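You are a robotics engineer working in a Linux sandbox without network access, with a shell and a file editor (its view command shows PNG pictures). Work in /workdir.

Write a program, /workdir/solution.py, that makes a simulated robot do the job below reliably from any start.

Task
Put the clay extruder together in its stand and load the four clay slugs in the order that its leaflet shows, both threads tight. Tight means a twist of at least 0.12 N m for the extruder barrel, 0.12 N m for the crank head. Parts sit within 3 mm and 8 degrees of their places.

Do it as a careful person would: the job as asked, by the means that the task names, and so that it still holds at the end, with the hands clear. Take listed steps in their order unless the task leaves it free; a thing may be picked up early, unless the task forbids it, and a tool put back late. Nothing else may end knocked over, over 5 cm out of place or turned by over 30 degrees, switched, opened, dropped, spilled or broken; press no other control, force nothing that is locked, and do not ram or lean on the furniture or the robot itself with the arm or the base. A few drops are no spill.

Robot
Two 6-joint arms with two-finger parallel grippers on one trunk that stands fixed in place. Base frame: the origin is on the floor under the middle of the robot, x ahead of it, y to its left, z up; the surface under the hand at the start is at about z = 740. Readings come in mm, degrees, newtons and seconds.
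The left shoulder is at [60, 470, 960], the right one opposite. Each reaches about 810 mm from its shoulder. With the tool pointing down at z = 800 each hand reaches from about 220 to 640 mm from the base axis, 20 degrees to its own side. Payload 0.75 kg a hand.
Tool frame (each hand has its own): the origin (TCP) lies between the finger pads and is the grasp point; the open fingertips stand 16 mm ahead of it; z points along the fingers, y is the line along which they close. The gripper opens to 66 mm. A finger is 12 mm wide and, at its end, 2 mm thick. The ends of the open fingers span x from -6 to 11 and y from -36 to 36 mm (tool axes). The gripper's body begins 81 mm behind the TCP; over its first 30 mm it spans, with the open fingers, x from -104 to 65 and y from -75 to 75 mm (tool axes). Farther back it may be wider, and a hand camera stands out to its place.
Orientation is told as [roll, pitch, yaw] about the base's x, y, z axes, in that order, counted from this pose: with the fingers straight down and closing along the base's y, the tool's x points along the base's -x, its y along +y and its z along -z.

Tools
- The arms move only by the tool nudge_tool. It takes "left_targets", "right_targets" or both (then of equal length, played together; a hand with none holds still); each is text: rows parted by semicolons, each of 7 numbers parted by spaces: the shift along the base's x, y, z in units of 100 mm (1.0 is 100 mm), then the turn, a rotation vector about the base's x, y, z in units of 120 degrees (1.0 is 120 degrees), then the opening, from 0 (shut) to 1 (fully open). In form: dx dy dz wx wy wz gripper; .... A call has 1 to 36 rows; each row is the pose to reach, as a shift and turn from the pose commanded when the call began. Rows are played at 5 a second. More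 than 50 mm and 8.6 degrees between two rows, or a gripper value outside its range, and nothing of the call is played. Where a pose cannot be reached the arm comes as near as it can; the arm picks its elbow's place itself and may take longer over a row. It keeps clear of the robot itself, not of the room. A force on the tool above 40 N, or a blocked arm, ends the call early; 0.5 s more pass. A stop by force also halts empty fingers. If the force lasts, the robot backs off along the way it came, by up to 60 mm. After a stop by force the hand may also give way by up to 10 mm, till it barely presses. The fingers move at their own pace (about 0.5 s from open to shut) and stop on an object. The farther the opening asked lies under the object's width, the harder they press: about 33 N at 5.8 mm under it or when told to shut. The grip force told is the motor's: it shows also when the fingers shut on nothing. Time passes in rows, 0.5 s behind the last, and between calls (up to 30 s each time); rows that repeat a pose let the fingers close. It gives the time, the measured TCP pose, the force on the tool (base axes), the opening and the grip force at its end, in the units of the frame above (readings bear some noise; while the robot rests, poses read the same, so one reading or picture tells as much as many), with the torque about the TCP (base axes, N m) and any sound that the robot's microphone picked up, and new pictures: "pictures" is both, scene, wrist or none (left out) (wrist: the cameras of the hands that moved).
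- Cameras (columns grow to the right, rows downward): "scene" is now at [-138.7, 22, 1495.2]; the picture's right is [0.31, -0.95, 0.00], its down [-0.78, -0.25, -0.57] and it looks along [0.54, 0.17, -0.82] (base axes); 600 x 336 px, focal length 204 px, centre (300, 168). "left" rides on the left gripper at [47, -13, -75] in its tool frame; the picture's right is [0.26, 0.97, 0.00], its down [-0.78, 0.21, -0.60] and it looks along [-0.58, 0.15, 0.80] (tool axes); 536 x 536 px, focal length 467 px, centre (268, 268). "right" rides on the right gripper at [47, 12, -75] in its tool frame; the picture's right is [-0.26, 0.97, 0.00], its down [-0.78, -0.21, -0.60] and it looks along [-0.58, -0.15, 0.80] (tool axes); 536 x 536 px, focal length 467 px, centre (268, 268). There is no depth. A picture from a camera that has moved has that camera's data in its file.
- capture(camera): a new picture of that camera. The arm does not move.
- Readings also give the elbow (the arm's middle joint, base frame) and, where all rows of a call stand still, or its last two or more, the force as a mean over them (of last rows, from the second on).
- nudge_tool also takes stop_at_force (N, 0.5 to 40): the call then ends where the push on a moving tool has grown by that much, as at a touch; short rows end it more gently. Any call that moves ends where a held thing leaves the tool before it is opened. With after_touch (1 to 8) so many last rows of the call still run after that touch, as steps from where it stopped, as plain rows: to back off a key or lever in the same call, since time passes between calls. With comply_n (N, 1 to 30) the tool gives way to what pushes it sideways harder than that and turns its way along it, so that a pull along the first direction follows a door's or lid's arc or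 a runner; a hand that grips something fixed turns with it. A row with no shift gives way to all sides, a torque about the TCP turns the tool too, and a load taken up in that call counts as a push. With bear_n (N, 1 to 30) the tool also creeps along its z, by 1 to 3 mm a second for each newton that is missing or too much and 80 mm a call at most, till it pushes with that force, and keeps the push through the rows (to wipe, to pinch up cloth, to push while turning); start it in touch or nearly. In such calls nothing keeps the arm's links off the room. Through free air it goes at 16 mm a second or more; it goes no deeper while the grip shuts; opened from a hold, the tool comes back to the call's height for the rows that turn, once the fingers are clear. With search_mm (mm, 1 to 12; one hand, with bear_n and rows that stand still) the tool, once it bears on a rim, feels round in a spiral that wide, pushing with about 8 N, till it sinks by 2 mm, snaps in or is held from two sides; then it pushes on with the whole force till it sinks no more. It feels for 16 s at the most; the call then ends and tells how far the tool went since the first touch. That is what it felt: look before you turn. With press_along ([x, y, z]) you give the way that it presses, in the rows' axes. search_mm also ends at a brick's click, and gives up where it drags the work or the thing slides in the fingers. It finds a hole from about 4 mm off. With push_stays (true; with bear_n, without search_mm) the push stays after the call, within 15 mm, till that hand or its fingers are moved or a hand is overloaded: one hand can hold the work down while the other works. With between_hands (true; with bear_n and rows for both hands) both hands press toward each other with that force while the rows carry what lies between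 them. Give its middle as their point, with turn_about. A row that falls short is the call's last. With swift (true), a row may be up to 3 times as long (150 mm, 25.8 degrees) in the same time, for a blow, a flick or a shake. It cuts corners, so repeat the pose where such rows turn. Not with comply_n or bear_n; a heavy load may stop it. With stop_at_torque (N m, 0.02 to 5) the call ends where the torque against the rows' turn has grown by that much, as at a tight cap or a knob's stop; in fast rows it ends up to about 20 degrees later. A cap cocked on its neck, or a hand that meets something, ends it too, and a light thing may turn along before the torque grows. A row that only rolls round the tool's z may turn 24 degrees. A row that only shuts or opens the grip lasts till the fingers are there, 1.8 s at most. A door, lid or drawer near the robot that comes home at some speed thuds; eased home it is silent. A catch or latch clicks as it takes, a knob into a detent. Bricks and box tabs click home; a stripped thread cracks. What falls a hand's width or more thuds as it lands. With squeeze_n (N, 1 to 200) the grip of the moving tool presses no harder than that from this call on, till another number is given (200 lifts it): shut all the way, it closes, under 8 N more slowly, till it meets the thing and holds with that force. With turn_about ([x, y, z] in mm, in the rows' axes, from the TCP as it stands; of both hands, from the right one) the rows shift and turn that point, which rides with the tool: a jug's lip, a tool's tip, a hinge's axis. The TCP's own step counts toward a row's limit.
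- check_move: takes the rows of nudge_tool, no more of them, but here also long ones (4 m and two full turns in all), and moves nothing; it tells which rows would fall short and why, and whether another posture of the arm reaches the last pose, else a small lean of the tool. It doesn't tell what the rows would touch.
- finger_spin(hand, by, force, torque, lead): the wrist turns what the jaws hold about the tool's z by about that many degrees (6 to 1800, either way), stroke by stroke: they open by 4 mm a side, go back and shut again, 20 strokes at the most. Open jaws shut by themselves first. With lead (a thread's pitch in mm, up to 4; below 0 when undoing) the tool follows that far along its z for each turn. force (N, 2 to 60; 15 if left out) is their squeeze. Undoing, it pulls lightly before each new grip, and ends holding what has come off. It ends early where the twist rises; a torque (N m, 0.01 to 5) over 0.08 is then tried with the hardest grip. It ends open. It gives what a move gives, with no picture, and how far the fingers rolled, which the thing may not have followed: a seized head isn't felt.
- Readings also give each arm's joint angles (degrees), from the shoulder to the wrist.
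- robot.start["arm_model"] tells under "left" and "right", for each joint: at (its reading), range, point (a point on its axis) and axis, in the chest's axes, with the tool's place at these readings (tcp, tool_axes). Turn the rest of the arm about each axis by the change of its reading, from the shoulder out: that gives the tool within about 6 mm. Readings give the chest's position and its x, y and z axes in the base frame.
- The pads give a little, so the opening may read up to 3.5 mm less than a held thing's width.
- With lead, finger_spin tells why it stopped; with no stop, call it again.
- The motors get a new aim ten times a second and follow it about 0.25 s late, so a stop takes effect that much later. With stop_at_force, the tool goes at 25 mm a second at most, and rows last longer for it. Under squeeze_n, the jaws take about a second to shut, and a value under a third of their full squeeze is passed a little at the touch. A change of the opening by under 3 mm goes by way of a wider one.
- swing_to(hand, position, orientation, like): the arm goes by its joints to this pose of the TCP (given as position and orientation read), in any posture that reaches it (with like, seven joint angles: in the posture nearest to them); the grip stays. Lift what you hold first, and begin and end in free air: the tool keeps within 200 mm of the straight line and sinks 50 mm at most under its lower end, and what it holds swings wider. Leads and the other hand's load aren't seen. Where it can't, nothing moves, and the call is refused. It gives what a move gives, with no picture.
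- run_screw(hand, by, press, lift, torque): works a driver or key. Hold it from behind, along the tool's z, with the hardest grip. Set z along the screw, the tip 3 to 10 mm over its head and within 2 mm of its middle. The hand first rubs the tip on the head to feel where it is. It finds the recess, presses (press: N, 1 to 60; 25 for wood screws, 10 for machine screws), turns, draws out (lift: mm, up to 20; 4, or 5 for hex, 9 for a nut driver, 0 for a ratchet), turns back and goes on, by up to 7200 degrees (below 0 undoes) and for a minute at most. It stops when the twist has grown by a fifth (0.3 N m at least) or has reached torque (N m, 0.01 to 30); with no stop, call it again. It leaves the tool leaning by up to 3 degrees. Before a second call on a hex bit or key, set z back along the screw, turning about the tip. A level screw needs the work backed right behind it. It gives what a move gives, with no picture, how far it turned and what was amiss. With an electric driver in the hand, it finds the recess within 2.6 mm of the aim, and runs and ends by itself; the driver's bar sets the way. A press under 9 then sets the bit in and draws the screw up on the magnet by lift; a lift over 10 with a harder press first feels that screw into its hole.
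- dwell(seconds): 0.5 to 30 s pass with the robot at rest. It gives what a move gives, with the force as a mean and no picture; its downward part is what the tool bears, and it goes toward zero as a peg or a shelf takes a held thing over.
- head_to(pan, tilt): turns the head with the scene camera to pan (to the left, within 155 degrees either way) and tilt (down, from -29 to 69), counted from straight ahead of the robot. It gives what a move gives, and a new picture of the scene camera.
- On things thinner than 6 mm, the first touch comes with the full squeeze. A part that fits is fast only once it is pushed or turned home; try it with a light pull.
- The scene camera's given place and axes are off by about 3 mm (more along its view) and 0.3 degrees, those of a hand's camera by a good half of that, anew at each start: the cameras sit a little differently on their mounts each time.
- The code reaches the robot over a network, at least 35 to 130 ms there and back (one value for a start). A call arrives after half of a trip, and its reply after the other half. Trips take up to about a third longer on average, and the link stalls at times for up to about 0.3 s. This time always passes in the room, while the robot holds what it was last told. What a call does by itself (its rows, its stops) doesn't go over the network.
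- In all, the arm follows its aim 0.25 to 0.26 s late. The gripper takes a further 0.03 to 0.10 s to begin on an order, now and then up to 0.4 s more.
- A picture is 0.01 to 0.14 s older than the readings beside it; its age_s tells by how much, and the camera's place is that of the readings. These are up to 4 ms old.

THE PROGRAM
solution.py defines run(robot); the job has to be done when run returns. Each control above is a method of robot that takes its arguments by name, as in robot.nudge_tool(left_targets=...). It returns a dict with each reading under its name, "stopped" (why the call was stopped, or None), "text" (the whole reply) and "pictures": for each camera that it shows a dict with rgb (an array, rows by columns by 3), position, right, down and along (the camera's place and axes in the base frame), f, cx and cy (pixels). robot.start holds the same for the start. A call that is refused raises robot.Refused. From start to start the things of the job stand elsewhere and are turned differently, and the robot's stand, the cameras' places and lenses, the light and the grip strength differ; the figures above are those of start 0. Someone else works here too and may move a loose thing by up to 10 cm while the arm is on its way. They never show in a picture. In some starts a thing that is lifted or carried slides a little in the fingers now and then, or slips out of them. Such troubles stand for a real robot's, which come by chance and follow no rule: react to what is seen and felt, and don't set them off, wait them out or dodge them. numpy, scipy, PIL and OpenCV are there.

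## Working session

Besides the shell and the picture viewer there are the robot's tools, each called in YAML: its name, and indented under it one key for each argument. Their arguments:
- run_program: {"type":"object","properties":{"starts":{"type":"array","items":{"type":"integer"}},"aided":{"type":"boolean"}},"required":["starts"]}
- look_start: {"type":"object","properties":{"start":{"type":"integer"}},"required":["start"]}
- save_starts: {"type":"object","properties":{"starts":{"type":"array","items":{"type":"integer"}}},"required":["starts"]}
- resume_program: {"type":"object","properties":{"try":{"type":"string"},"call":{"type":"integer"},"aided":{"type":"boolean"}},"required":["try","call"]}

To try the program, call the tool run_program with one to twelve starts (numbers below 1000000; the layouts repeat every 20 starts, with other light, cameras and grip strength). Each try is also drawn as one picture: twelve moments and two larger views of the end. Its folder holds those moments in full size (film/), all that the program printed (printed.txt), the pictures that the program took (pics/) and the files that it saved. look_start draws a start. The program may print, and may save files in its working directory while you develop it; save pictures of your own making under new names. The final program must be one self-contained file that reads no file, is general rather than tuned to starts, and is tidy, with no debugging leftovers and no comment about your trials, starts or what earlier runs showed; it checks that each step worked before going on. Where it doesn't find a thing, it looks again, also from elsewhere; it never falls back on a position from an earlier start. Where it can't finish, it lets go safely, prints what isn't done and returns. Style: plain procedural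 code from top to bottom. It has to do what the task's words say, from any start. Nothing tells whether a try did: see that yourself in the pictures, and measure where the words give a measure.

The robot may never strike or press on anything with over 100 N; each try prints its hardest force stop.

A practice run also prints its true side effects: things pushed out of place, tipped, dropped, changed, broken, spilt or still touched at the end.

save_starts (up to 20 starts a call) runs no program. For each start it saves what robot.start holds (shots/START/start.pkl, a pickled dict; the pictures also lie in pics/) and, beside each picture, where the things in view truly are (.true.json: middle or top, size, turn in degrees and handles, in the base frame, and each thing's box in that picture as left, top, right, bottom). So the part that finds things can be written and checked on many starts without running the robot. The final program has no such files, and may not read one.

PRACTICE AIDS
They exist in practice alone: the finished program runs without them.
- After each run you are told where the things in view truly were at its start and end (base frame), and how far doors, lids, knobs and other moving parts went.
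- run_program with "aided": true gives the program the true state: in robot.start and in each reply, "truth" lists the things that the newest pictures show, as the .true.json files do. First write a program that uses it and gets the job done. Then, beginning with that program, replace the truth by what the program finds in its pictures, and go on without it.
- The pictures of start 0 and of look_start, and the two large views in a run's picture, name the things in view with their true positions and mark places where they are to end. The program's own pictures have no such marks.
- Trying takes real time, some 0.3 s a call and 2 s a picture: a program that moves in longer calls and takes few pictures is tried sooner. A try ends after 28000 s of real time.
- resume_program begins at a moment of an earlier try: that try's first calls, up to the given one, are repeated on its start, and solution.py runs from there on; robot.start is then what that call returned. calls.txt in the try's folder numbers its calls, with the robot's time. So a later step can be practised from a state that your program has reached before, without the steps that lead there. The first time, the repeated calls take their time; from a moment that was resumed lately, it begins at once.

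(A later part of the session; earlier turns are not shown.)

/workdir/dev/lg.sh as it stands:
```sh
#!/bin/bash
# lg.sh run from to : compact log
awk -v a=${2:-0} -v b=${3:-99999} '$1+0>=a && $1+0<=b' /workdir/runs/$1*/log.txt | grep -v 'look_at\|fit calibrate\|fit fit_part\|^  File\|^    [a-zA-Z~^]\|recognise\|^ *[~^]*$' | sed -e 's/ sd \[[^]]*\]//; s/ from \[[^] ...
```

run_program:
  starts: [0,3,11,2]

```text
start 0: the program ran to its end; ended at 499 s after 206 calls; force stops 0; side effects: none; picture: runs/018_start0/film.png
truly, at the start (base frame, mm): extruder nozzle middle [539.0, 13.0, 749.0], turned 169.0 degrees; die disc middle [497.0, -235.0, 757.0], turned -88.0 degrees; purple clay slug middle [379.0, -153.0, 747.0], turned -7.0 degrees; white clay slug middle [370.0, 121.0, 747.0], turned -46.0 degrees; black clay slug middle [413.0, 156.0, 747.0], turned -100.0 degrees; extruder barrel middle [552.0, -161.0, 783.0], turned -97.0 degrees; crank head middle [485.0, 137.0, 779.0], turned 54.0 degrees; extruder stand middle [425.0, -15.0, 765.0], turned -90.0 degrees; label middle [393.0, 323.0, 802.0], turned -90.0 degrees; die rest middle [497.0, -235.0, 747.0], turned -88.0 degrees; oval teal stone middle [365.0, -335.0, 745.0], turned -90.0 degrees; label stand middle [395.0, 323.0, 771.0], turned -90.0 degrees; small daisy stone middle [330.0, -382.0, 745.0], turned -70.0 degrees; purple teardrop stone middle [398.0, -384.0, 745.0], turned -115.0 degrees; pink mailer right inner wall middle [343.0, 413.0, 741.0], turned to -0.0 degrees (shut 90.0, open 0.0); extruder leaflet middle [696.0, 1.0, 873.0], turned -93.0 degrees
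truly, at the end (base frame, mm): black clay slug middle [413.0, 156.0, 747.0], turned -100.0 degrees; extruder barrel middle [425.0, -15.0, 833.0], turned -26.0 degrees; crank head middle [485.0, 136.0, 779.0], turned 53.0 degrees; extruder stand middle [425.0, -15.0, 765.0], turned -90.0 degrees; label middle [393.0, 323.0, 802.0], turned -90.0 degrees; label stand middle [395.0, 323.0, 771.0], turned -90.0 degrees; brass necklace middle [394.0, -540.0, 753.0], turned -90.0 degrees; setting pad middle [395.0, -540.0, 745.0], turned -90.0 degrees; purple teardrop stone middle [398.0, -384.0, 745.0], turned -115.0 degrees; oval teal stone middle [365.0, -335.0, 745.0], turned -90.0 degrees; pink mailer right inner wall middle [343.0, 413.0, 741.0], turned to -0.0 degrees (shut 90.0, open 0.0); square pink stone middle [465.0, -382.0, 745.0], turned -80.0 degrees; round yellow stone middle [430.0, -335.0, 745.0], turned -105.0 degrees; extruder leaflet middle [696.0, 1.0, 873.0], turned -93.0 degrees; pink mailer right outer wall middle [343.0, 475.0, 741.0], turned to -0.0 degrees (shut 90.0, open 0.0); pink mailer right back ear middle [421.0, 484.0, 741.0], turned to 0.0 degrees (shut 90.0, open 0.0)
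truly, parts that move: pink mailer right inner wall turns from 90 (shut) to 0 (open) degrees: -0 at the start, -0 to -0 on the way, -0 at the end; pink mailer right outer wall turns from 90 (shut) to 0 (open) degrees: -0 at the start, -0 to -0 on the way, -0 at the end; pink mailer right front ear turns from 90 (shut) to 0 (open) degrees: -0 at the start, -0 to -0 on the way, -0 at the end; pink mailer right back ear turns from 90 (shut) to 0 (open) degrees: 0 at the start, 0 to 0 on the way, 0 at the end; pink mailer front wall turns from 90 (shut) to 0 (open) degrees: 0 at the start, 0 to 0 on the way, 0 at the end; pink mailer back wall turns from 90 (shut) to 0 (open) degrees: -0 at the start, -0 to -0 on the way, -0 at the end; pink mailer right lid wing turns from 90 (shut) to 0 (open) degrees: 0 at the start, 0 to 0 on the way, 0 at the end
EXC Trouble('the white is no longer where it was')

start 3: the program ran to its end; ended at 557 s after 238 calls; force stops 0; side effects: ex purple is still touched; picture: runs/018_start3/film.png
truly, at the start (base frame, mm): extruder nozzle middle [605.0, -53.0, 749.0], turned 104.0 degrees; die disc middle [402.0, -212.0, 757.0], turned -95.0 degrees; white clay slug middle [615.0, 21.0, 747.0], turned -88.0 degrees; brass piston middle [526.0, 121.0, 748.0], turned 21.0 degrees; extruder barrel middle [384.0, 6.0, 783.0], turned -38.0 degrees; crank head middle [456.0, 142.0, 779.0], turned 147.0 degrees; label middle [443.0, 323.0, 802.0], turned -90.0 degrees; die rest middle [402.0, -212.0, 747.0], turned -95.0 degrees; label stand middle [445.0, 323.0, 771.0], turned -90.0 degrees; extruder stand middle [475.0, -15.0, 765.0], turned -90.0 degrees; pink mailer right inner wall middle [393.0, 413.0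, 741.0], turned to -0.0 degrees (shut 90.0, open 0.0); oval teal stone middle [415.0, -335.0, 745.0], turned -90.0 degrees; pink mailer right wall top middle [393.0, 444.0, 741.0], turned to -0.0 degrees (shut 90.0, open 0.0); small daisy stone middle [380.0, -382.0, 745.0], turned -70.0 degrees; pink mailer right outer wall middle [393.0, 475.0, 741.0], turned to -0.0 degrees (shut 90.0, open 0.0); purple teardrop stone middle [448.0, -384.0, 745.0], turned -115.0 degrees
truly, at the end (base frame, mm): extruder nozzle middle [482.0, 2.0, 809.0], turned -153.0 degrees; purple clay slug middle [477.0, -18.0, 910.0], turned -103.0 degrees; white clay slug middle [615.0, 21.0, 747.0], turned -88.0 degrees; extruder barrel middle [498.0, 34.0, 787.0], turned -14.0 degrees; crank head middle [456.0, 142.0, 779.0], turned 147.0 degrees; extruder stand middle [475.0, -15.0, 765.0], turned -90.0 degrees; small daisy stone middle [380.0, -382.0, 745.0], turned -70.0 degrees; die rest middle [402.0, -212.0, 747.0], turned -94.0 degrees; brass necklace middle [444.0, -540.0, 753.0], turned -90.0 degrees; setting pad middle [445.0, -540.0, 745.0], turned -90.0 degrees; purple teardrop stone middle [448.0, -384.0, 745.0], turned -115.0 degrees; oval teal stone middle [415.0, -335.0, 745.0], turned -90.0 degrees; extruder leaflet middle [769.0, -67.0, 873.0], turned -93.0 degrees; square pink stone middle [515.0, -382.0, 745.0], turned -80.0 degrees; label middle [443.0, 323.0, 802.0], turned -90.0 degrees; label stand middle [445.0, 323.0, 771.0], turned -90.0 degrees
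truly, parts that move: pink mailer right inner wall turns from 90 (shut) to 0 (open) degrees: -0 at the start, -0 to -0 on the way, -0 at the end; pink mailer right wall top turns from 90 (shut) to 0 (open) degrees: -0 at the start, -0 to -0 on the way, -0 at the end; pink mailer right outer wall turns from 90 (shut) to 0 (open) degrees: -0 at the start, -0 to -0 on the way, -0 at the end; pink mailer right front ear turns from 90 (shut) to 0 (open) degrees: -0 at the start, -0 to -0 on the way, -0 at the end; pink mailer front wall turns from 90 (shut) to 0 (open) degrees: 0 at the start, 0 to 0 on the way, 0 at the end; pink mailer right back ear turns from 90 (shut) to 0 (open) degrees: 0 at the start, 0 to 0 on the way, 0 at the end; pink mailer back wall turns from 90 (shut) to 0 (open) degrees: -0 at the start, -0 to -0 on the way, -0 at the end
EXC Trouble("the extruder doesn't show as it should")

start 11: the program ran to its end; ended at 421 s after 164 calls; force stops 0; side effects: none; picture: runs/018_start11/film.png
truly, at the start (base frame, mm): extruder nozzle middle [492.0, -127.0, 749.0], turned -9.0 degrees; die disc middle [311.0, -198.0, 757.0], turned -105.0 degrees; purple clay slug middle [279.0, 29.0, 747.0], turned 128.0 degrees; pink clay slug middle [298.0, 93.0, 747.0], turned 103.0 degrees; brass piston middle [490.0, -177.0, 748.0], turned -103.0 degrees; extruder barrel middle [417.0, 118.0, 783.0], turned -132.0 degrees; crank head middle [489.0, 43.0, 779.0], turned -140.0 degrees; die rest middle [311.0, -198.0, 747.0], turned -105.0 degrees; extruder stand middle [375.0, -65.0, 765.0], turned -90.0 degrees; label middle [343.0, 273.0, 802.0], turned -90.0 degrees; round yellow stone middle [380.0, -385.0, 745.0], turned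 -105.0 degrees; oval teal stone middle [315.0, -385.0, 745.0], turned -90.0 degrees; extruder leaflet middle [666.0, -114.0, 873.0], turned -96.0 degrees; label stand middle [345.0, 273.0, 771.0], turned -90.0 degrees; purple teardrop stone middle [348.0, -434.0, 745.0], turned -115.0 degrees; square pink stone middle [415.0, -432.0, 745.0], turned -80.0 degrees
truly, at the end (base frame, mm): extruder nozzle middle [381.0, -12.0, 770.0], turned 90.0 degrees; black clay slug middle [231.0, -101.0, 747.0], turned 128.0 degrees; brass piston middle [490.0, -177.0, 748.0], turned -103.0 degrees; extruder barrel middle [423.0, -8.0, 768.0], turned 98.0 degrees; crank head middle [489.0, 43.0, 779.0], turned -140.0 degrees; extruder stand middle [375.0, -65.0, 765.0], turned -90.0 degrees; die rest middle [311.0, -198.0, 747.0], turned -105.0 degrees; label middle [343.0, 273.0, 802.0], turned -90.0 degrees; label stand middle [345.0, 273.0, 771.0], turned -90.0 degrees; extruder leaflet middle [666.0, -114.0, 873.0], turned -96.0 degrees; pink mailer right inner wall middle [293.0, 363.0, 741.0], turned to -0.0 degrees (shut 90.0, open 0.0); pink mailer right wall top middle [293.0, 394.0, 741.0], turned to -0.0 degrees (shut 90.0, open 0.0); purple teardrop stone middle [348.0, -434.0, 745.0], turned -115.0 degrees; square pink stone middle [415.0, -432.0, 745.0], turned -80.0 degrees; small daisy stone middle [280.0, -432.0, 745.0], turned -70.0 degrees; pink mailer right outer wall middle [293.0, 425.0, 741.0], turned to -0.0 degrees (shut 90.0, open 0.0)
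truly, parts that move: pink mailer right back ear turns from 90 (shut) to 0 (open) degrees: 0 at the start, 0 to 0 on the way, 0 at the end; pink mailer right outer wall turns from 90 (shut) to 0 (open) degrees: -0 at the start, -0 to -0 on the way, -0 at the end; pink mailer back wall turns from 90 (shut) to 0 (open) degrees: -0 at the start, -0 to -0 on the way, -0 at the end; pink mailer right inner wall turns from 90 (shut) to 0 (open) degrees: -0 at the start, -0 to -0 on the way, -0 at the end; pink mailer right front ear turns from 90 (shut) to 0 (open) degrees: -0 at the start, -0 to -0 on the way, -0 at the end; pink mailer right lid wing turns from 90 (shut) to 0 (open) degrees: 0 at the start, 0 to 0 on the way, 0 at the end; pink mailer right wall top turns from 90 (shut) to 0 (open) degrees: -0 at the start, -0 to -0 on the way, -0 at the end
EXC Trouble('the left arm was stopped: out of reach')

start 2: the program ran to its end; ended at 344 s after 149 calls; force stops 0; side effects: none; picture: runs/018_start2/film.png
truly, at the start (base frame, mm): extruder nozzle middle [534.0, 231.0, 749.0], turned -48.0 degrees; die disc middle [573.0, -113.0, 757.0], turned -110.0 degrees; purple clay slug middle [424.0, 252.0, 747.0], turned -28.0 degrees; white clay slug middle [453.0, 204.0, 747.0], turned -113.0 degrees; pink clay slug middle [302.0, 240.0, 747.0], turned -122.0 degrees; black clay slug middle [385.0, 292.0, 747.0], turned 3.0 degrees; brass piston middle [413.0, -71.0, 748.0], turned 168.0 degrees; extruder barrel middle [351.0, -195.0, 783.0], turned 142.0 degrees; crank head middle [350.0, 110.0, 779.0], turned -121.0 degrees; label middle [443.0, 423.0, 802.0], turned -90.0 degrees; label stand middle [445.0, 423.0, 771.0],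 turned -90.0 degrees; extruder stand middle [475.0, 85.0, 765.0], turned -90.0 degrees; pink mailer right inner wall middle [393.0, 513.0, 741.0], turned to -0.0 degrees (shut 90.0, open 0.0); die rest middle [573.0, -113.0, 747.0], turned -110.0 degrees; pink mailer right wall top middle [393.0, 544.0, 741.0], turned to -0.0 degrees (shut 90.0, open 0.0); small daisy stone middle [380.0, -282.0, 745.0], turned -70.0 degrees
truly, at the end (base frame, mm): extruder nozzle middle [475.0, 85.0, 791.0], turned -89.0 degrees; purple clay slug middle [424.0, 252.0, 747.0], turned -28.0 degrees; white clay slug middle [453.0, 204.0, 747.0], turned -113.0 degrees; pink clay slug middle [302.0, 240.0, 747.0], turned -122.0 degrees; black clay slug middle [385.0, 292.0, 747.0], turned 3.0 degrees; brass piston middle [413.0, -71.0, 748.0], turned 168.0 degrees; extruder barrel middle [475.0, 85.0, 836.0], turned 171.0 degrees; crank head middle [350.0, 110.0, 779.0], turned -121.0 degrees; extruder stand middle [475.0, 85.0, 765.0], turned -90.0 degrees; die rest middle [572.0, -113.0, 747.0], turned -110.0 degrees; extruder leaflet middle [730.0, 16.0, 873.0], turned -88.0 degrees; purple teardrop stone middle [448.0, -284.0, 745.0], turned -115.0 degrees; small daisy stone middle [380.0, -282.0, 745.0], turned -70.0 degrees; label middle [443.0, 423.0, 802.0], turned -90.0 degrees; label stand middle [445.0, 423.0, 771.0], turned -90.0 degrees; brass necklace middle [444.0, -440.0, 753.0], turned -90.0 degrees
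truly, parts that move: pink mailer right inner wall turns from 90 (shut) to 0 (open) degrees: -0 at the start, -0 to -0 on the way, -0 at the end; pink mailer right wall top turns from 90 (shut) to 0 (open) degrees: -0 at the start, -0 to -0 on the way, -0 at the end; pink mailer right front ear turns from 90 (shut) to 0 (open) degrees: -0 at the start, -0 to -0 on the way, -0 at the end; pink mailer right outer wall turns from 90 (shut) to 0 (open) degrees: -0 at the start, -0 to -0 on the way, -0 at the end; pink mailer right back ear turns from 90 (shut) to 0 (open) degrees: 0 at the start, 0 to 0 on the way, 0 at the end
EXC Trouble('the right arm was stopped: out of reach')
```

```bash
cd /workdir && W=210 dev/lg.sh 018_start11 55 | grep -v 'CHECKPOINT\|fingertip_room\|TEXT'
```

```text
 55 149.1 down 0:0.3,-0.2,-1.8 0:0.1,0.0,-4.6 0:0.2,0.2,-8.3
 55 149.1 lower_into right R[-0.3 -0.2 31.1] [374.2 -64.2 792.8] 9.08 4.00 -> 8.34
 57 151.4 fingers 66.0 -> 66.3 0.0
 58 153.2 rise 33 [0.3 -0.9 31.8]
 59 153.9 locate die
 60 158.7 travel right 5s miss [0.3 -0.8 0.]
 62 163.5 travel right 4s miss [2. 1.6 2.]
 63 164.2 plan die -> {arm=right tilt=0 pick_yaw=47.83 put_yaw=52.42 comfort=10.00}
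 63 164.2 pick right die 47.83 0
 64 167.3 travel right 3s miss [0.4 0.5 1.2]
 66 169.4 steer 2.5 4 1.0,-1.4,-8.2/0.3 0.4,0.5,0.6/0.4 
 67 170.6 steer 1.1 1.3 0.4,0.5,-7.4/0.4 -0.3,-0.0,-0.0/0.1 
 68 172.6 fingers 0 -> 23.7 12.7
 69 174.1 rise 25 [0.9 -0.5 24.]
 70 174.9 fit measure_load share 0.86 n 81 p [4. 0. 14.7] r [-73.2 164.2 -0.9]
 70 174.9 put_in right die 52.42
 71 179.2 travel right 4s miss [-1.2 1. 1.8]
 72 180.0 fit measure_load share 0.87 n 78 p [3.7 -0.2 15.] r [71.2 -159.8 -2.9]
 72 180.0 fit measure_mouth share 0.82 n 619 p [373.8 -63.9 802.6] r [0.1 -0.5 0.3]
 72 180.0 measure_mouth -> (R[0.1 -0.5 1.] [373.7 -63.9 802.7])
 74 183.3 steer 2 3 -16.0,-11.1,-1.3/6.5 0.5,2.2,2.8/0.5 0.8,0.2,0.5/0.4 
 75 184.5 steer 0.7 1.5 0.9,0.3,-5.2/0.4 -0.5,0.2,-0.4/0.4 
 75 184.5 down 
 75 184.5 lower_into right R[-0.1 -0.5 52.4] [373.7 -63.9 802.7] -3.30 4.00 -> -3.68
 77 186.8 fingers 66.0 -> 65.9 0.1
 78 188.6 rise 29.3 [0.7 -0.1 29.3]
 79 189.4 locate barrel
 80 194.1 travel right 5s miss [1.7 0. 0.4]
 82 199.3 travel left 4s miss [2.2 0.9 0.7]
 83 200.1 plan barrel -> {arm=left tilt=12 pick_yaw=5.32 put_yaw=-59.45 comfort=9.44}
 83 200.1 pick left barrel 5.32 12
 84 205.3 travel left 5s miss [-1.3 0.4 0.6]
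 86 209.0 steer 2.5 4 14.6,0.9,-71.5/0.2 -1.0,1.4,-0.9/0.3 
 89 212.7 steer 1.1 1.3 0.6,1.5,-8.7/0.3 3.0,-1.1,0.8/0.4 -1.5,1.4,-0.9/0.5 -0.4,-0.4,-0.3/0.2 
 90 213.9 fingers 0 -> 24.5 33.1
 91 215.4 rise 25 [0.4 0.3 24.6]
 92 216.2 fit measure_load share 0.69 n 276 p [2.2 0. 10.7] r [7.9 -168.1 -0.6]
 92 216.2 put_in left barrel -59.45
 93 221.8 travel left 6s miss [0. 1.1 -2.7]
 94 222.5 fit measure_load share 0.74 n 276 p [2.4 0. 10.6] r [7.7 -168.3 -0.6]
 94 222.5 fit measure_mouth share 0.86 n 520 p [372.9 -61.9 801.9] r [-0. 0.1 0.]
 94 222.5 measure_mouth -> (R[-0. 0.1 0.4] [372.8 -62. 801.9])
 95 224.8 steer 2 3 0.7,7.8,-7.7/0.5 -1.3,0.5,2.1/0.2 
 99 229.5 steer 0.7 1.5 -1.3,0.5,-3.9/0.2 -0.4,-0.4,-2.8/0.1 -1.5,0.3,-3.3/0.5 -0.3,-0.8,0.7/0.4 -0.1,-0.3,-0.5/0.1 
 104 236.4 down 0:1.1,0.3,-2.3 0:0.5,-0.2,-4.0 0:0.4,-0.2,-4.1 0.5:0.5,-0.2,-4.2 1:-0.0,0.6,-3.8
 104 236.4 lower_into left R[-0.1 0.1 -59.4] [372.8 -62. 801.9] 6.00 1.00 -> 3.85
 106 238.9 fingers 66.0 -> 66.1 0.2
 107 241.9 rise 86 [0.4 0.7 80.]
 108 242.7 screw barrel
 108 242.7 plan_strokes barrel -> (right 0 (-100.58 205.42))
 109 249.2 travel left 6s miss [-1. 1.2 2.5]
 111 258.4 travel right 9s miss [1.6 0.9 4.2]
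 113 261.4 steer 2.5 4 0.7,0.1,-36.9/0.5 -0.3,-0.2,2.4/0.5 
 115 263.7 steer 1.1 1.3 -0.3,-0.2,-5.6/0.5 0.2,2.0,1.3/0.5 -0.3,0.6,0.4/0.4 
 116 264.9 fingers 0 -> 26.8 32.9
 116 264.9 grip tcp [373.4 -63.5 862.5] yaw -154.9 F [6.3 9.6 0.9] T -0.01 op 26.8
 118 280.4 stroke 306 tcp [373.1 -62.8 861.2] yaw -100.9 F [-3.6 -5.8 4.2] T 0.07 op 26.6
 120 282.7 fingers 66.0 -> 65.7 0.0
 121 285.8 rise 86 [-0.6 -1. 87.8]
 123 298.0 travel right 12s miss [-0.2 -0.1 1.]
 125 301.0 steer 2.5 4 -0.4,-0.9,-45.5/0.5 1.4,1.7,0.8/0.5 
 127 303.4 steer 1.1 1.3 1.4,1.7,-7.2/0.5 0.6,2.4,-0.5/0.4 0.4,-0.3,0.0/0.3 
 128 304.6 fingers 0 -> 26.9 33.0
 128 304.6 grip tcp [372.8 -63.2 861.9] yaw -154.6 F [0.5 -1.3 0.] T 0.02 op 26.9
 130 322.9 stroke 306 tcp [373.1 -63.2 859.6] yaw -100.7 F [-5.2 -8.3 2.7] T 0.01 op 26.6
 132 325.2 fingers 66.0 -> 65.8 0.1
 133 328.2 rise 86 [0.5 0.7 85.3]
 135 340.5 travel right 12s miss [0.4 -1.2 0.9]
 137 343.5 steer 2.5 4 0.6,-0.9,-45.5/0.5 1.0,0.7,2.3/0.6 
 140 347.1 steer 1.1 1.3 1.0,0.7,-5.7/0.6 2.6,0.8,0.3/0.3 0.8,0.8,-0.7/0.4 -0.4,0.4,0.1/0.3 
 141 348.7 fingers 0 -> 27.3 33.1
 141 348.7 grip tcp [373.6 -63.5 860.2] yaw -154.8 F [-0.5 -1.1 0.2] T 0.05 op 27.3
 143 367.1 stroke 306 tcp [373.1 -63.3 857.7] yaw -100.8 F [-10.1 -12.6 1.9] T 0.03 op 26.6
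 145 369.4 fingers 66.0 -> 65.8 0.2
 146 372.4 rise 86 [1. 1. 85.3]
 148 384.5 travel right 12s miss [0.4 -1.2 1.]
 150 387.6 steer 2.5 4 0.8,-1.1,-45.3/0.4 -0.7,1.3,2.3/0.5 
 152 390.0 steer 1.1 1.3 -0.7,1.3,-5.7/0.5 1.3,0.6,1.4/0.4 -0.5,-0.8,-0.8/0.2 
 153 391.1 fingers 0 -> 27.4 33.0
 153 391.1 grip tcp [374.2 -62.7 860.1] yaw -154.6 F [-0.4 0.9 1.] T -0.02 op 27.4
 155 404.7 STOP nudge_tool stopped in row 4 (right hand): the held thing left the tool; the commanded pose is now the measured one
 156 405.5 stroke 306 tcp [371.8 -64.5 857.] yaw 19.6 F [-0.5 -1.5 -1.5] T -0.01 op 0.0
 157 406.8 still tcp [371.9 -64.4 857.1] yaw 19.6 F [0.8 0.2 -1.2] T -0.01 op 0.0
 158 408.8 proof tcp [370.1 -67.3 844.9] yaw 16.3 F [-10.4 -14. -0.2] T 0.05 op 0.0
 159 410.8 proof tcp [367.5 -69.9 832.5] yaw 13.2 F [-7.4 -11. 1.4] T 0.02 op 0.0
 161 413.3 fingers 66.0 -> 66.0 0.1
 162 416.3 rise 86 [0.4 0.6 85.1]
 164 420.9 Traceback (most recent call last):
```

```bash
cd /workdir; wc -l dev/src/*.py dev/dbg.py dev/e1.py; cat dev/src/00_head.py dev/src/10_parts.py
```

```text
   95 dev/src/00_head.py
   52 dev/src/10_parts.py
  137 dev/src/20_fit.py
  134 dev/src/25_spot.py
  171 dev/src/30_arm.py
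   96 dev/src/35_clear.py
  113 dev/src/40_see.py
   82 dev/src/50_find.py
  177 dev/src/60_handle.py
   64 dev/src/70_screw.py
  115 dev/dbg.py
   25 dev/e1.py
 1261 total
"""Put the clay extruder together in its stand, load the slugs, and tighten both threads.

Lengths are in mm and angles in degrees. A pose is a rotation matrix R and a position p.
The arms are soft and their readings are off, so every target is measured with the hand's own
camera, by fitting the known shapes to its picture, and the hand is then steered to it in small steps.
"""
import itertools

import cv2
import numpy as np
from scipy.spatial import ConvexHull
from scipy.spatial.transform import Rotation

TABLE = 740.0
UP = np.array([0.0, 0.0, 1.0])
DOWN = np.diag([-1.0, 1.0, -1.0])


class Trouble(Exception):
    """A step did not work."""


# ---------------------------------------------------------------- geometry

def turn(vector):
    """The rotation matrix of a rotation vector."""
    return cv2.Rodrigues(np.radians(np.asarray(vector, float)))[0]


def turn_of(matrix):
    """The rotation vector of a rotation matrix."""
    return Rotation.from_matrix(matrix).as_rotvec(degrees=True)


def heading(vector):
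    return np.degrees(np.arctan2(vector[1], vector[0]))


def lean(R):
    """The angle between a frame's z axis and the vertical."""
    return np.degrees(np.arccos(np.clip(R[2, 2], -1, 1)))


def wrapped(angle, period=360.0):
    return (angle + period / 2) % period - period / 2


def pointing(yaw, tilt):
    """A tool orientation: fingers down, swung forward by tilt, then turned about the vertical by yaw."""
    return turn(UP * yaw) @ turn([0, -tilt, 0]) @ DOWN


def loop(radius, z, sides=36):
    """A closed level polygon round the z axis; with six sides, its flats face along x."""
    angles = (np.arange(sides + 1) + 0.5) * 2 * np.pi / sides
    radius = radius / np.cos(np.pi / sides) if sides == 6 else radius
    return np.c_[radius * np.cos(angles), radius * np.sin(angles), np.full(sides + 1, float(z))]


def lathe(profile, sides=36):
    """The corners of a convex solid with this profile of (radius, height) pairs."""
    return np.vstack([loop(radius, z, sides)[:-1] for radius, z in profile])


def cylinder(radius, low, high, bevel=0.0, sides=36):
    """The corners of an upright cylinder or prism with bevelled ends."""
    return lathe([(radius - bevel, low), (radius, low + bevel), (radius, high - bevel), (radius - bevel, high)], sides)


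def box(low, high, bevel=0.0):
    """The corners of a box with bevelled edges."""
    signs = np.array(list(itertools.product((-1, 1), repeat=3)))
    middle, half = (np.array(high) + low) / 2, (np.array(high) - low) / 2
    return np.vstack([middle + signs * (half - bevel + bevel * axis) for axis in np.eye(3)])


def make_shape(solids, creases=(), sunk=0.0):
    """A shape: convex solids, and lines on them that show as edges, up to `sunk` below their tops."""
    lowered = [np.c_[points[:, :2], np.minimum(points[:, 2], points[:, 2].max() - sunk)] for points in solids]
    planes = [np.unique(ConvexHull(points).equations.round(4), axis=0) for points in lowered]
    return dict(solids=list(solids), creases=list(creases), planes=planes)


def placed(shape, R, p):
    return dict(solids=[points @ R.T + p for points in shape["solids"]],
                creases=[points @ R.T + p for points in shape["creases"]],
                planes=[np.c_[planes[:, :3] @ R.T, planes[:, 3] - planes[:, :3] @ R.T @ p] for planes in shape["planes"]])


def raised(shape, z):
    return placed(shape, np.eye(3), UP * z)


def joined(shapes):
    return {key: [item for shape in shapes for item in shape[key]] for key in ("solids", "creases", "planes")}


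# ---------------------------------------------------------------- the things of the job

STAND = make_shape([box([-54.6, -75, -1.1], [54.6, 75, 13.9], 1.4), lathe([(23.1, 35.8), (23.1, 50.75)], 6),
                    box([22, -14, 13], [46.6, 14, 51], 2)],
                   [loop(17.85, 50.75, 6), loop(16.4, 49.6, 6), loop(23.1, 50.75, 6)], 1.6)
NOZZLE = make_shape([cylinder(16, 0, 18, 0.9, 6)], [loop(13.15, 16.7), loop(14.4, 18)], 1.5)
DIE = make_shape([cylinder(12.3, 0, 4, 0.7)], [loop(2.7, 4, 4)], 0.5)
BARREL = make_shape([cylinder(12.6, 0, 85, 0.9), cylinder(14.7, 50.2, 68.6)], [loop(10.9, 85), loop(14.7, 68.6)], 1.0)
SLUG = make_shape([lathe([(9.2, 0), (9.5, 0.3), (9.5, 13.3), (7.8, 15)])], [loop(9.4, 13.4)], 1.2)
PISTON = make_shape([cylinder(9.6, 0, 16, 1.0)], [loop(8.7, 16)], 1.2)
CRANK = make_shape([cylinder(17, 0, 18.2, 1.0), cylinder(3.95, 17, 70, 0, 16), cylinder(6.4, 66.4, 79.4, 0.8, 20)]
                   + [cylinder(*size)[:, [0, 2, 1]] + UP * 73 for size in
                      ((2.65, -30, 30, 0, 12), (4.8, 27.6, 37, 1, 16), (4.8, -37, -27.6, 1, 16))])

# The leaflet's frame has its origin in the middle of its foot. A place on it is (0, to the left, up the page).
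PAGE = turn([0, 30, 0])
LEAFLET = make_shape([box([0, -210, 2], [1, 210, 305]) @ PAGE.T],
                     [np.array([[0, -106, 17], [0, -197, 17], [0, -197, 84], [0, -106, 84], [0, -106, 17]]) @ PAGE.T])
SLUG_ICONS = [(0, left, 175) for left in (110, 10, -90, -190)]

# Colours as tints: the logarithms of red to green, blue to green and brightness, against the background.
TINTS = dict(purple=(0.24, 0.73, -0.2), pink=(0.8, 0.5, -0.12), white=(0.09, 0.08, 0.3), black=(0, 0.03, -0.5),
             brass=(0.21, -0.47, -0.22), blue=(-0.48, 0.52, -0.4), brown=(0.31, -0.08, -0.33), teal=(-0.09, 0.06, -0.07))
SLUG_COLOURS = ("purple", "white", "pink", "black")

# What else may stand about: something small, and the neighbours' leaflets on both sides of the job's own.
SMALL_THING = make_shape([cylinder(13, 0, 17, 0, 8)])
NEIGHBOURS = make_shape([box([0, y, 0], [60, y + 500, 305]) @ PAGE.T for y in (-780, 280)])

# marks: what shows from afar, as (colour or None for any, height, radius, weight).
# grip: the height on the part that goes between the pads, and where that lies in the tool's frame (x, z).
# twist: the same for screwing the part in. width: its width at the grip. squeeze and weight are in N.
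# period: the pads may close along the part's x axis and at every multiple of this angle from it; 0 for any angle.
# rest, seat: the height of its foot over the table when it is put in, and when it is screwed home.
PARTS = {
    "nozzle": dict(shape=NOZZLE, height=18, width=32, grip=(10, 3, 16), period=60, squeeze=30, weight=0.2, rest=42,
                   marks=[("blue", 11, 18, 1.0)]),
    "die": dict(shape=DIE, height=4, width=24.6, grip=(-0.3, 3, 16), period=0, squeeze=15, weight=0.1, rest=46,
                marks=[("brown", 3, 26, 1.6)]),
    "barrel": dict(shape=BARREL, height=85, width=25.2, grip=(24, 3, 10), twist=(59, 0, 5), period=0, squeeze=35,
                   weight=0.4, rest=55.5, seat=50.5,
                   marks=[("black", 55, 14, 0.7), (None, 84, 12, 0.3), (None, 8, 13, 0.5), (None, -25, 10, -0.3)]),
    "piston": dict(shape=PISTON, height=16, width=19.2, grip=(8.5, 3, 16), period=0, squeeze=20, weight=0.3,
                   marks=[("brass", 9, 11, 1.0)]),
    "crank": dict(shape=CRANK, height=79, width=34, grip=(10, 3, 11), twist=(9, 0, 11), period=180, squeeze=35,
                  weight=0.5, rest=131, seat=126,
                  marks=[("blue", 9, 18, 0.8), (None, 45, 5, 0.5), (None, 73, 8, 0.3)]),
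}
PARTS.update({colour: dict(shape=SLUG, height=15, width=19, grip=(8, 3, 16), period=0, squeeze=12, weight=0.1,
                           marks=[(colour, 9, 11, 1.0)]) for colour in SLUG_COLOURS})
```

```bash
cd /workdir; cat dev/src/30_arm.py dev/src/35_clear.py
```

```text
# ---------------------------------------------------------------- the arms

JOINT_AXES = np.eye(3)[[2, 1, 1, 0, 1, 0]]
LINK_TO_TOOL = np.array([[0.0, 0.0, 1.0], [0.0, 1.0, 0.0], [-1.0, 0.0, 0.0]])
STIFFNESS = np.array([1.4, 1.4, 2.5, 0.5, 0.7, 0.17])  # of the joints, in N m a degree
FULL_OPENING = 66.0


def new_arm(start, side):
    model = start["arm_model"][side]
    shoulder, elbow, wrist, tool = (np.array(point) for point in
                                    (model["point"][1], model["point"][3], model["point"][5], model["tcp"]))
    lengths = np.linalg.norm([elbow - shoulder, wrist - elbow, tool - wrist], axis=1)
    arm = dict(side=side, shoulder=shoulder + start["chest position"], lengths=lengths, offsets=np.zeros(6),
               trim=np.zeros(6), asked=FULL_OPENING, camera=None, load=None, aim=None)
    take_readings(arm, start)
    return arm


def take_readings(arm, reply):
    side = arm["side"]
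    R = Rotation.from_euler("xyz", reply[side + "_orientation"], degrees=True).as_matrix() @ DOWN
    arm.update(read=(R, np.array(reply[side + "_position"])), opening=reply[side + "_opening"], reply=reply)


def forward(arm, angles):
    """The tool's pose at these joint angles, and how it changes with each of them."""
    upper, fore, hand = arm["lengths"]
    R, p, axes, points = np.eye(3), arm["shoulder"], [], []
    for angle, axis, length in zip(angles, JOINT_AXES, (0, upper, fore, 0, hand, 0)):
        axes.append(R @ axis)
        points.append(p)
        R = R @ turn(axis * angle)
        p = p + R[:, 0] * length
    return R @ LINK_TO_TOOL, p, np.vstack([np.radians(np.cross(axes, p - points)).T, np.transpose(axes)])


def inverse(arm, R, p):
    """The joint angles for a pose, elbow up: swing, shoulder, elbow, forearm roll, wrist, hand roll."""
    upper, fore, hand = arm["lengths"]
    wrist = p - hand * R[:, 2] - arm["shoulder"]
    reach = np.linalg.norm(wrist)
    cosines = [(a * a + reach ** 2 - b * b) / (2 * a * reach) for a, b in ((upper, fore), (fore, upper))]
    at_shoulder, at_wrist = np.degrees(np.arccos(np.clip(cosines, -1, 1)))
    rise = np.degrees(np.arcsin(wrist[2] / reach))
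    rest = turn([0, rise - at_wrist, 0]) @ turn(-UP * heading(wrist)) @ R @ LINK_TO_TOOL.T
    return np.array([heading(wrist), -rise - at_shoulder, at_shoulder + at_wrist, heading([-rest[2, 0], rest[1, 0]]),
                     np.degrees(np.arccos(np.clip(rest[0, 0], -1, 1))), heading([rest[0, 2], rest[0, 1]])])


def slack(arm, R, p):
    """By how many degrees a pose keeps off a stretched elbow, a straight wrist and the joints' limits."""
    _, shoulder, elbow, forearm, wrist, hand = inverse(arm, R, p)
    return min(-12 - shoulder, elbow - 16, 150 - elbow, 85 - abs(forearm), wrist - 18, 120 - wrist, 168 - abs(hand))


def error_at(arm, R, p):
    """How far the tool truly lies from this reading: a shift and a rotation vector."""
    error = forward(arm, inverse(arm, R, p))[2] @ arm["offsets"]
    return error[:3], error[3:]


def tool_pose(arm):
    """The tool's true pose, as far as the calibration tells it."""
    R, p = arm["read"]
    shift, twist = error_at(arm, R, p)
    return turn(twist) @ R, p + shift


def joints_for(arm, R, p):
    """The joint readings at which the tool truly has this pose."""
    shift, twist = error_at(arm, R, p)
    return inverse(arm, turn(-twist) @ R, p - shift)


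def command_for(arm, angles, senses=0.0, press=0.0):
    """The pose to command for these joint readings, while the joints move in these senses (-1, 0 or 1).

    It makes up for sag, friction and the load's weight, and has the tool press down so hard (N).
    """
    R, p, jacobian = forward(arm, angles)
    lever = np.linalg.norm((p - 100 * R[:, 2] - arm["shoulder"])[:2]) / 1000
    sag = np.array([0, 3.26 * lever - 0.16, 0.33, 0, 0, 0])
    friction = np.array([0.16, 0.48 + 1.59 * lever, 0.5, 0.15, 0.27, 0.16])
    lift = (PARTS[arm["load"]["name"]]["weight"] if arm["load"] else 0.0) - press
    return forward(arm, angles - sag + senses * friction + arm["trim"] + lift * np.degrees(jacobian[2]) / 1000 / STIFFNESS)[:2]


def take_over(job, arm):
    """Have the arm hold the pose that it has. After this its commanded pose is known exactly."""
    R, p = command_for(arm, inverse(arm, *arm["read"]))
    orientation = Rotation.from_matrix(R @ DOWN).as_euler("xyz", degrees=True)
    take_readings(arm, job["robot"].swing_to(hand=arm["side"], position=p.tolist(), orientation=orientation.tolist(),
                                             like=list(arm["reply"][arm["side"] + "_joint angles"])))
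    arm["aim"] = R, p


def play(job, arm, poses, opening=None, **options):
    """Command the tool through these poses, one a row. Gives why the robot stopped, or None."""
    arm["asked"] = arm["asked"] if opening is None else min(opening, FULL_OPENING)
    for first in range(0, len(poses), 36):
        R_aim, p_aim = arm["aim"]
        rows = [[*(p - p_aim) / 100, *turn_of(R @ R_aim.T) / 120, arm["asked"] / FULL_OPENING]
                for R, p in poses[first:first + 36]]
        targets = {arm["side"] + "_targets": "; ".join(" ".join(f"{value:.6f}" for value in row) for row in rows)}
        reply = job["robot"].nudge_tool(**targets, **options)
        take_readings(arm, reply)
        if reply["stopped"] or "out of reach" in reply["text"]:
            take_over(job, arm)
            return reply["stopped"] or "out of reach"
        arm["aim"] = poses[first + len(rows) - 1]
    return None


def move(job, arm, poses, opening=None, **options):
    """Play poses where nothing should stop the arm."""
    stopped = play(job, arm, poses, opening, **options)
    if stopped:
        raise Trouble(f"the {arm['side']} arm was stopped: {stopped}")


def spaced(pose_at, step):
    """Poses along a way from 0 to 1, eased at both ends, at most `step` mm and 8 degrees apart."""
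    count = 1
    while True:
        shares = np.linspace(0, 1, count + 1)
        poses = [pose_at(share) for share in 0.4 * shares + 0.6 * shares ** 2 * (3 - 2 * shares)]
        longest = max(max(np.linalg.norm(q - p) / step, np.linalg.norm(turn_of(S @ R.T)) / 8)
                      for (R, p), (S, q) in zip(poses, poses[1:]))
        if longest <= 1:
            return poses[1:]
        count = int(count * longest) + 1


def straight(start, end, step=30.0):
    twist = turn_of(end[0] @ start[0].T)
    return spaced(lambda share: (turn(twist * share) @ start[0], start[1] + (end[1] - start[1]) * share), step)


def by_joints(arm, start, end, step=45.0):
    first, last = inverse(arm, *start), inverse(arm, *end)
    return spaced(lambda share: forward(arm, first + (last - first) * share)[:2], step)


def commands(arm, way, press=0.0):
    """The poses to command so that the tool truly goes through those of a way, and then rests without creeping."""
    last, senses, poses = inverse(arm, *arm["read"]), np.zeros(6), [arm["aim"]]
    for pose in way:
        angles = joints_for(arm, *pose)
        moving = np.abs(angles - last) > 0.06
        senses[moving], last[moving] = np.sign(angles - last)[moving], angles[moving]
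        poses += straight(poses[-1], command_for(arm, angles, senses, press), 48.0)
    return poses[1:] + poses[-1:] + straight(poses[-1], command_for(arm, angles, 0.0, press), 48.0)


def glide(job, arm, R, p, step=12.0, press=0.0):
    """Move the tool straight to a pose."""
    move(job, arm, commands(arm, straight(tool_pose(arm), (R, p), step), press))


def steer(job, arm, R, p, near=1.0, level=1.5):
    """Move the tool to a pose in free air, and correct it till it is within `near` sideways and `level` in height."""
    for _ in range(6):
        R_now, p_now = tool_pose(arm)
        miss = p - p_now
        if np.linalg.norm(miss[:2]) < near and abs(miss[2]) < level and np.linalg.norm(turn_of(R @ R_now.T)) < near:
            return
        glide(job, arm, R, p)
        arm["trim"] = np.clip(arm["trim"] + 0.4 * (joints_for(arm, R, p) - inverse(arm, *arm["read"])), -0.7, 0.7)


# ---------------------------------------------------------------- keeping clear

# A finger's cross-sections, as (z, x from, x to, y from, y to), with y counted from its pad.
FINGER = np.array([(16, -2, 8, 0, 1.75), (-24, -15.9, 15.9, 3.7, 19.5), (-60, -28.4, 23, 7, 35.5)])
BODY = np.array([*itertools.product((-35, 0, 35), range(-75, 76, 25), [-81]),
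                 *itertools.product((-104, -80, -57), (-28, 0, 28), (-83, -140)),
                 *itertools.product((45, 65), (-28, 0, 28), [-68]),
                 *itertools.product((-40, 40), (-40, 0, 40), (-120, -160, -200))], float)
SAG = 10.0


def fingers(opening):
    corners = np.array([(x, y + opening / 2, row[0]) for row in FINGER for x in row[1:3] for y in row[3:]])
    return make_shape([corners, corners * [1, -1, 1]])


def hand_points(opening):
    """Points over the outside of the hand, in the tool's frame."""
    heights = np.arange(16, -70, -12)
    rows = np.transpose([np.interp(-heights, -FINGER[:, 0], column) for column in FINGER.T])
    corners = np.array([(x, y + opening / 2, row[0]) for row in rows for x in row[1:3] for y in row[3:]])
    return np.vstack([corners, corners * [1, -1, 1], BODY])


def standing_things(job):
    """All that is known to stand on the table, as (shape, R, p)."""
    things = [(assembly(job), *job["stand"]), (LEAFLET, *job["leaflet"]), (NEIGHBOURS, np.eye(3), job["leaflet"][1])]
    return things + [(PARTS[name]["shape"], *pose) for name, pose in job["places"].items()] + job["clutter"]


def obstacles(job, apart_from=None):
    """The faces of all solids that stand about, but for things at one place, and where each solid's faces begin."""
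    solids = [planes for shape, R, p in standing_things(job) for planes in placed(shape, R, p)["planes"]
              if apart_from is None or np.linalg.norm((p - apart_from)[:2]) > 26]
    return np.vstack(solids), np.cumsum([0] + [len(planes) for planes in solids[:-1]])


def clearance(solids, points):
    """How far these points keep off the solids, at the least."""
    planes, firsts = solids
    return np.maximum.reduceat(points @ planes[:, :3].T + planes[:, 3], firsts, axis=1).min()


def comfort(arm, solids, points, R, p):
    """How well a pose suits: up to 10 with room to spare, under 0 if out of reach or in touch with something."""
    room = min(slack(arm, R, p), 10.0)
    return room if room < 0 else min(room, 0.7 * clearance(solids, points @ R.T + p))


def outward(arm, place):
    """The heading from the arm's shoulder to a place."""
    return heading(place - arm["shoulder"])


def lifted(arm, pose, z=0.0):
    """The pose raised to at least this height, and leaned as far as the arm's reach asks for."""
    R, p = pose[0], np.append(pose[1][:2], max(pose[1][2], z))
    axis = turn(UP * outward(arm, p))[:, 1]
    for angle in range(70):
        leaned = turn(-angle * axis) @ R
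        if inverse(arm, leaned, p)[2] > 16:
            break
    return leaned, p


def travel(job, arm, R, p, opening=None):
    """Go to a pose, over whatever stands in the way."""
    start, goal = tool_pose(arm), (R, p)
    solids, points = obstacles(job), hand_points(FULL_OPENING)
    if arm["load"]:
        load = arm["load"]
        points = np.vstack([points] + [solid[::5] @ load["R"].T + load["p"] for solid in PARTS[load["name"]]["shape"]["solids"]])
    ways = []
    for z in np.arange(min(start[1][2], goal[1][2]), TABLE + 330, 20):
        high_start, high_goal = lifted(arm, start, z), lifted(arm, goal, z)
        across = by_joints(arm, high_start, high_goal, 30.0 if arm["load"] else 40.0)
        sweep = [points @ S.T + q - UP * SAG for S, q in by_joints(arm, high_start, high_goal, 20.0)]
        room = min(min(clearance(solids, swept), swept[:, 2].min() - TABLE) for swept in sweep)
        ways.append((room, straight(start, high_start, 20.0) + across + straight(high_goal, goal, 20.0)))
        if room > 20:
            break
    arm["trim"] = np.zeros(6)
    move(job, arm, commands(arm, max(ways, key=lambda way: way[0])[1]), opening)


def park(job, arm):
    """Take the hand to its own side, out of the head camera's view and the other arm's way."""
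    goal = pointing(0, 0), np.array([330, arm["shoulder"][1], TABLE + 260])
    if np.linalg.norm(arm["read"][1] - goal[1]) < 60:
        return
    if job["stand"]:
        travel(job, arm, *goal)
    else:
        move(job, arm, commands(arm, by_joints(arm, arm["read"], goal, 40.0)))
```

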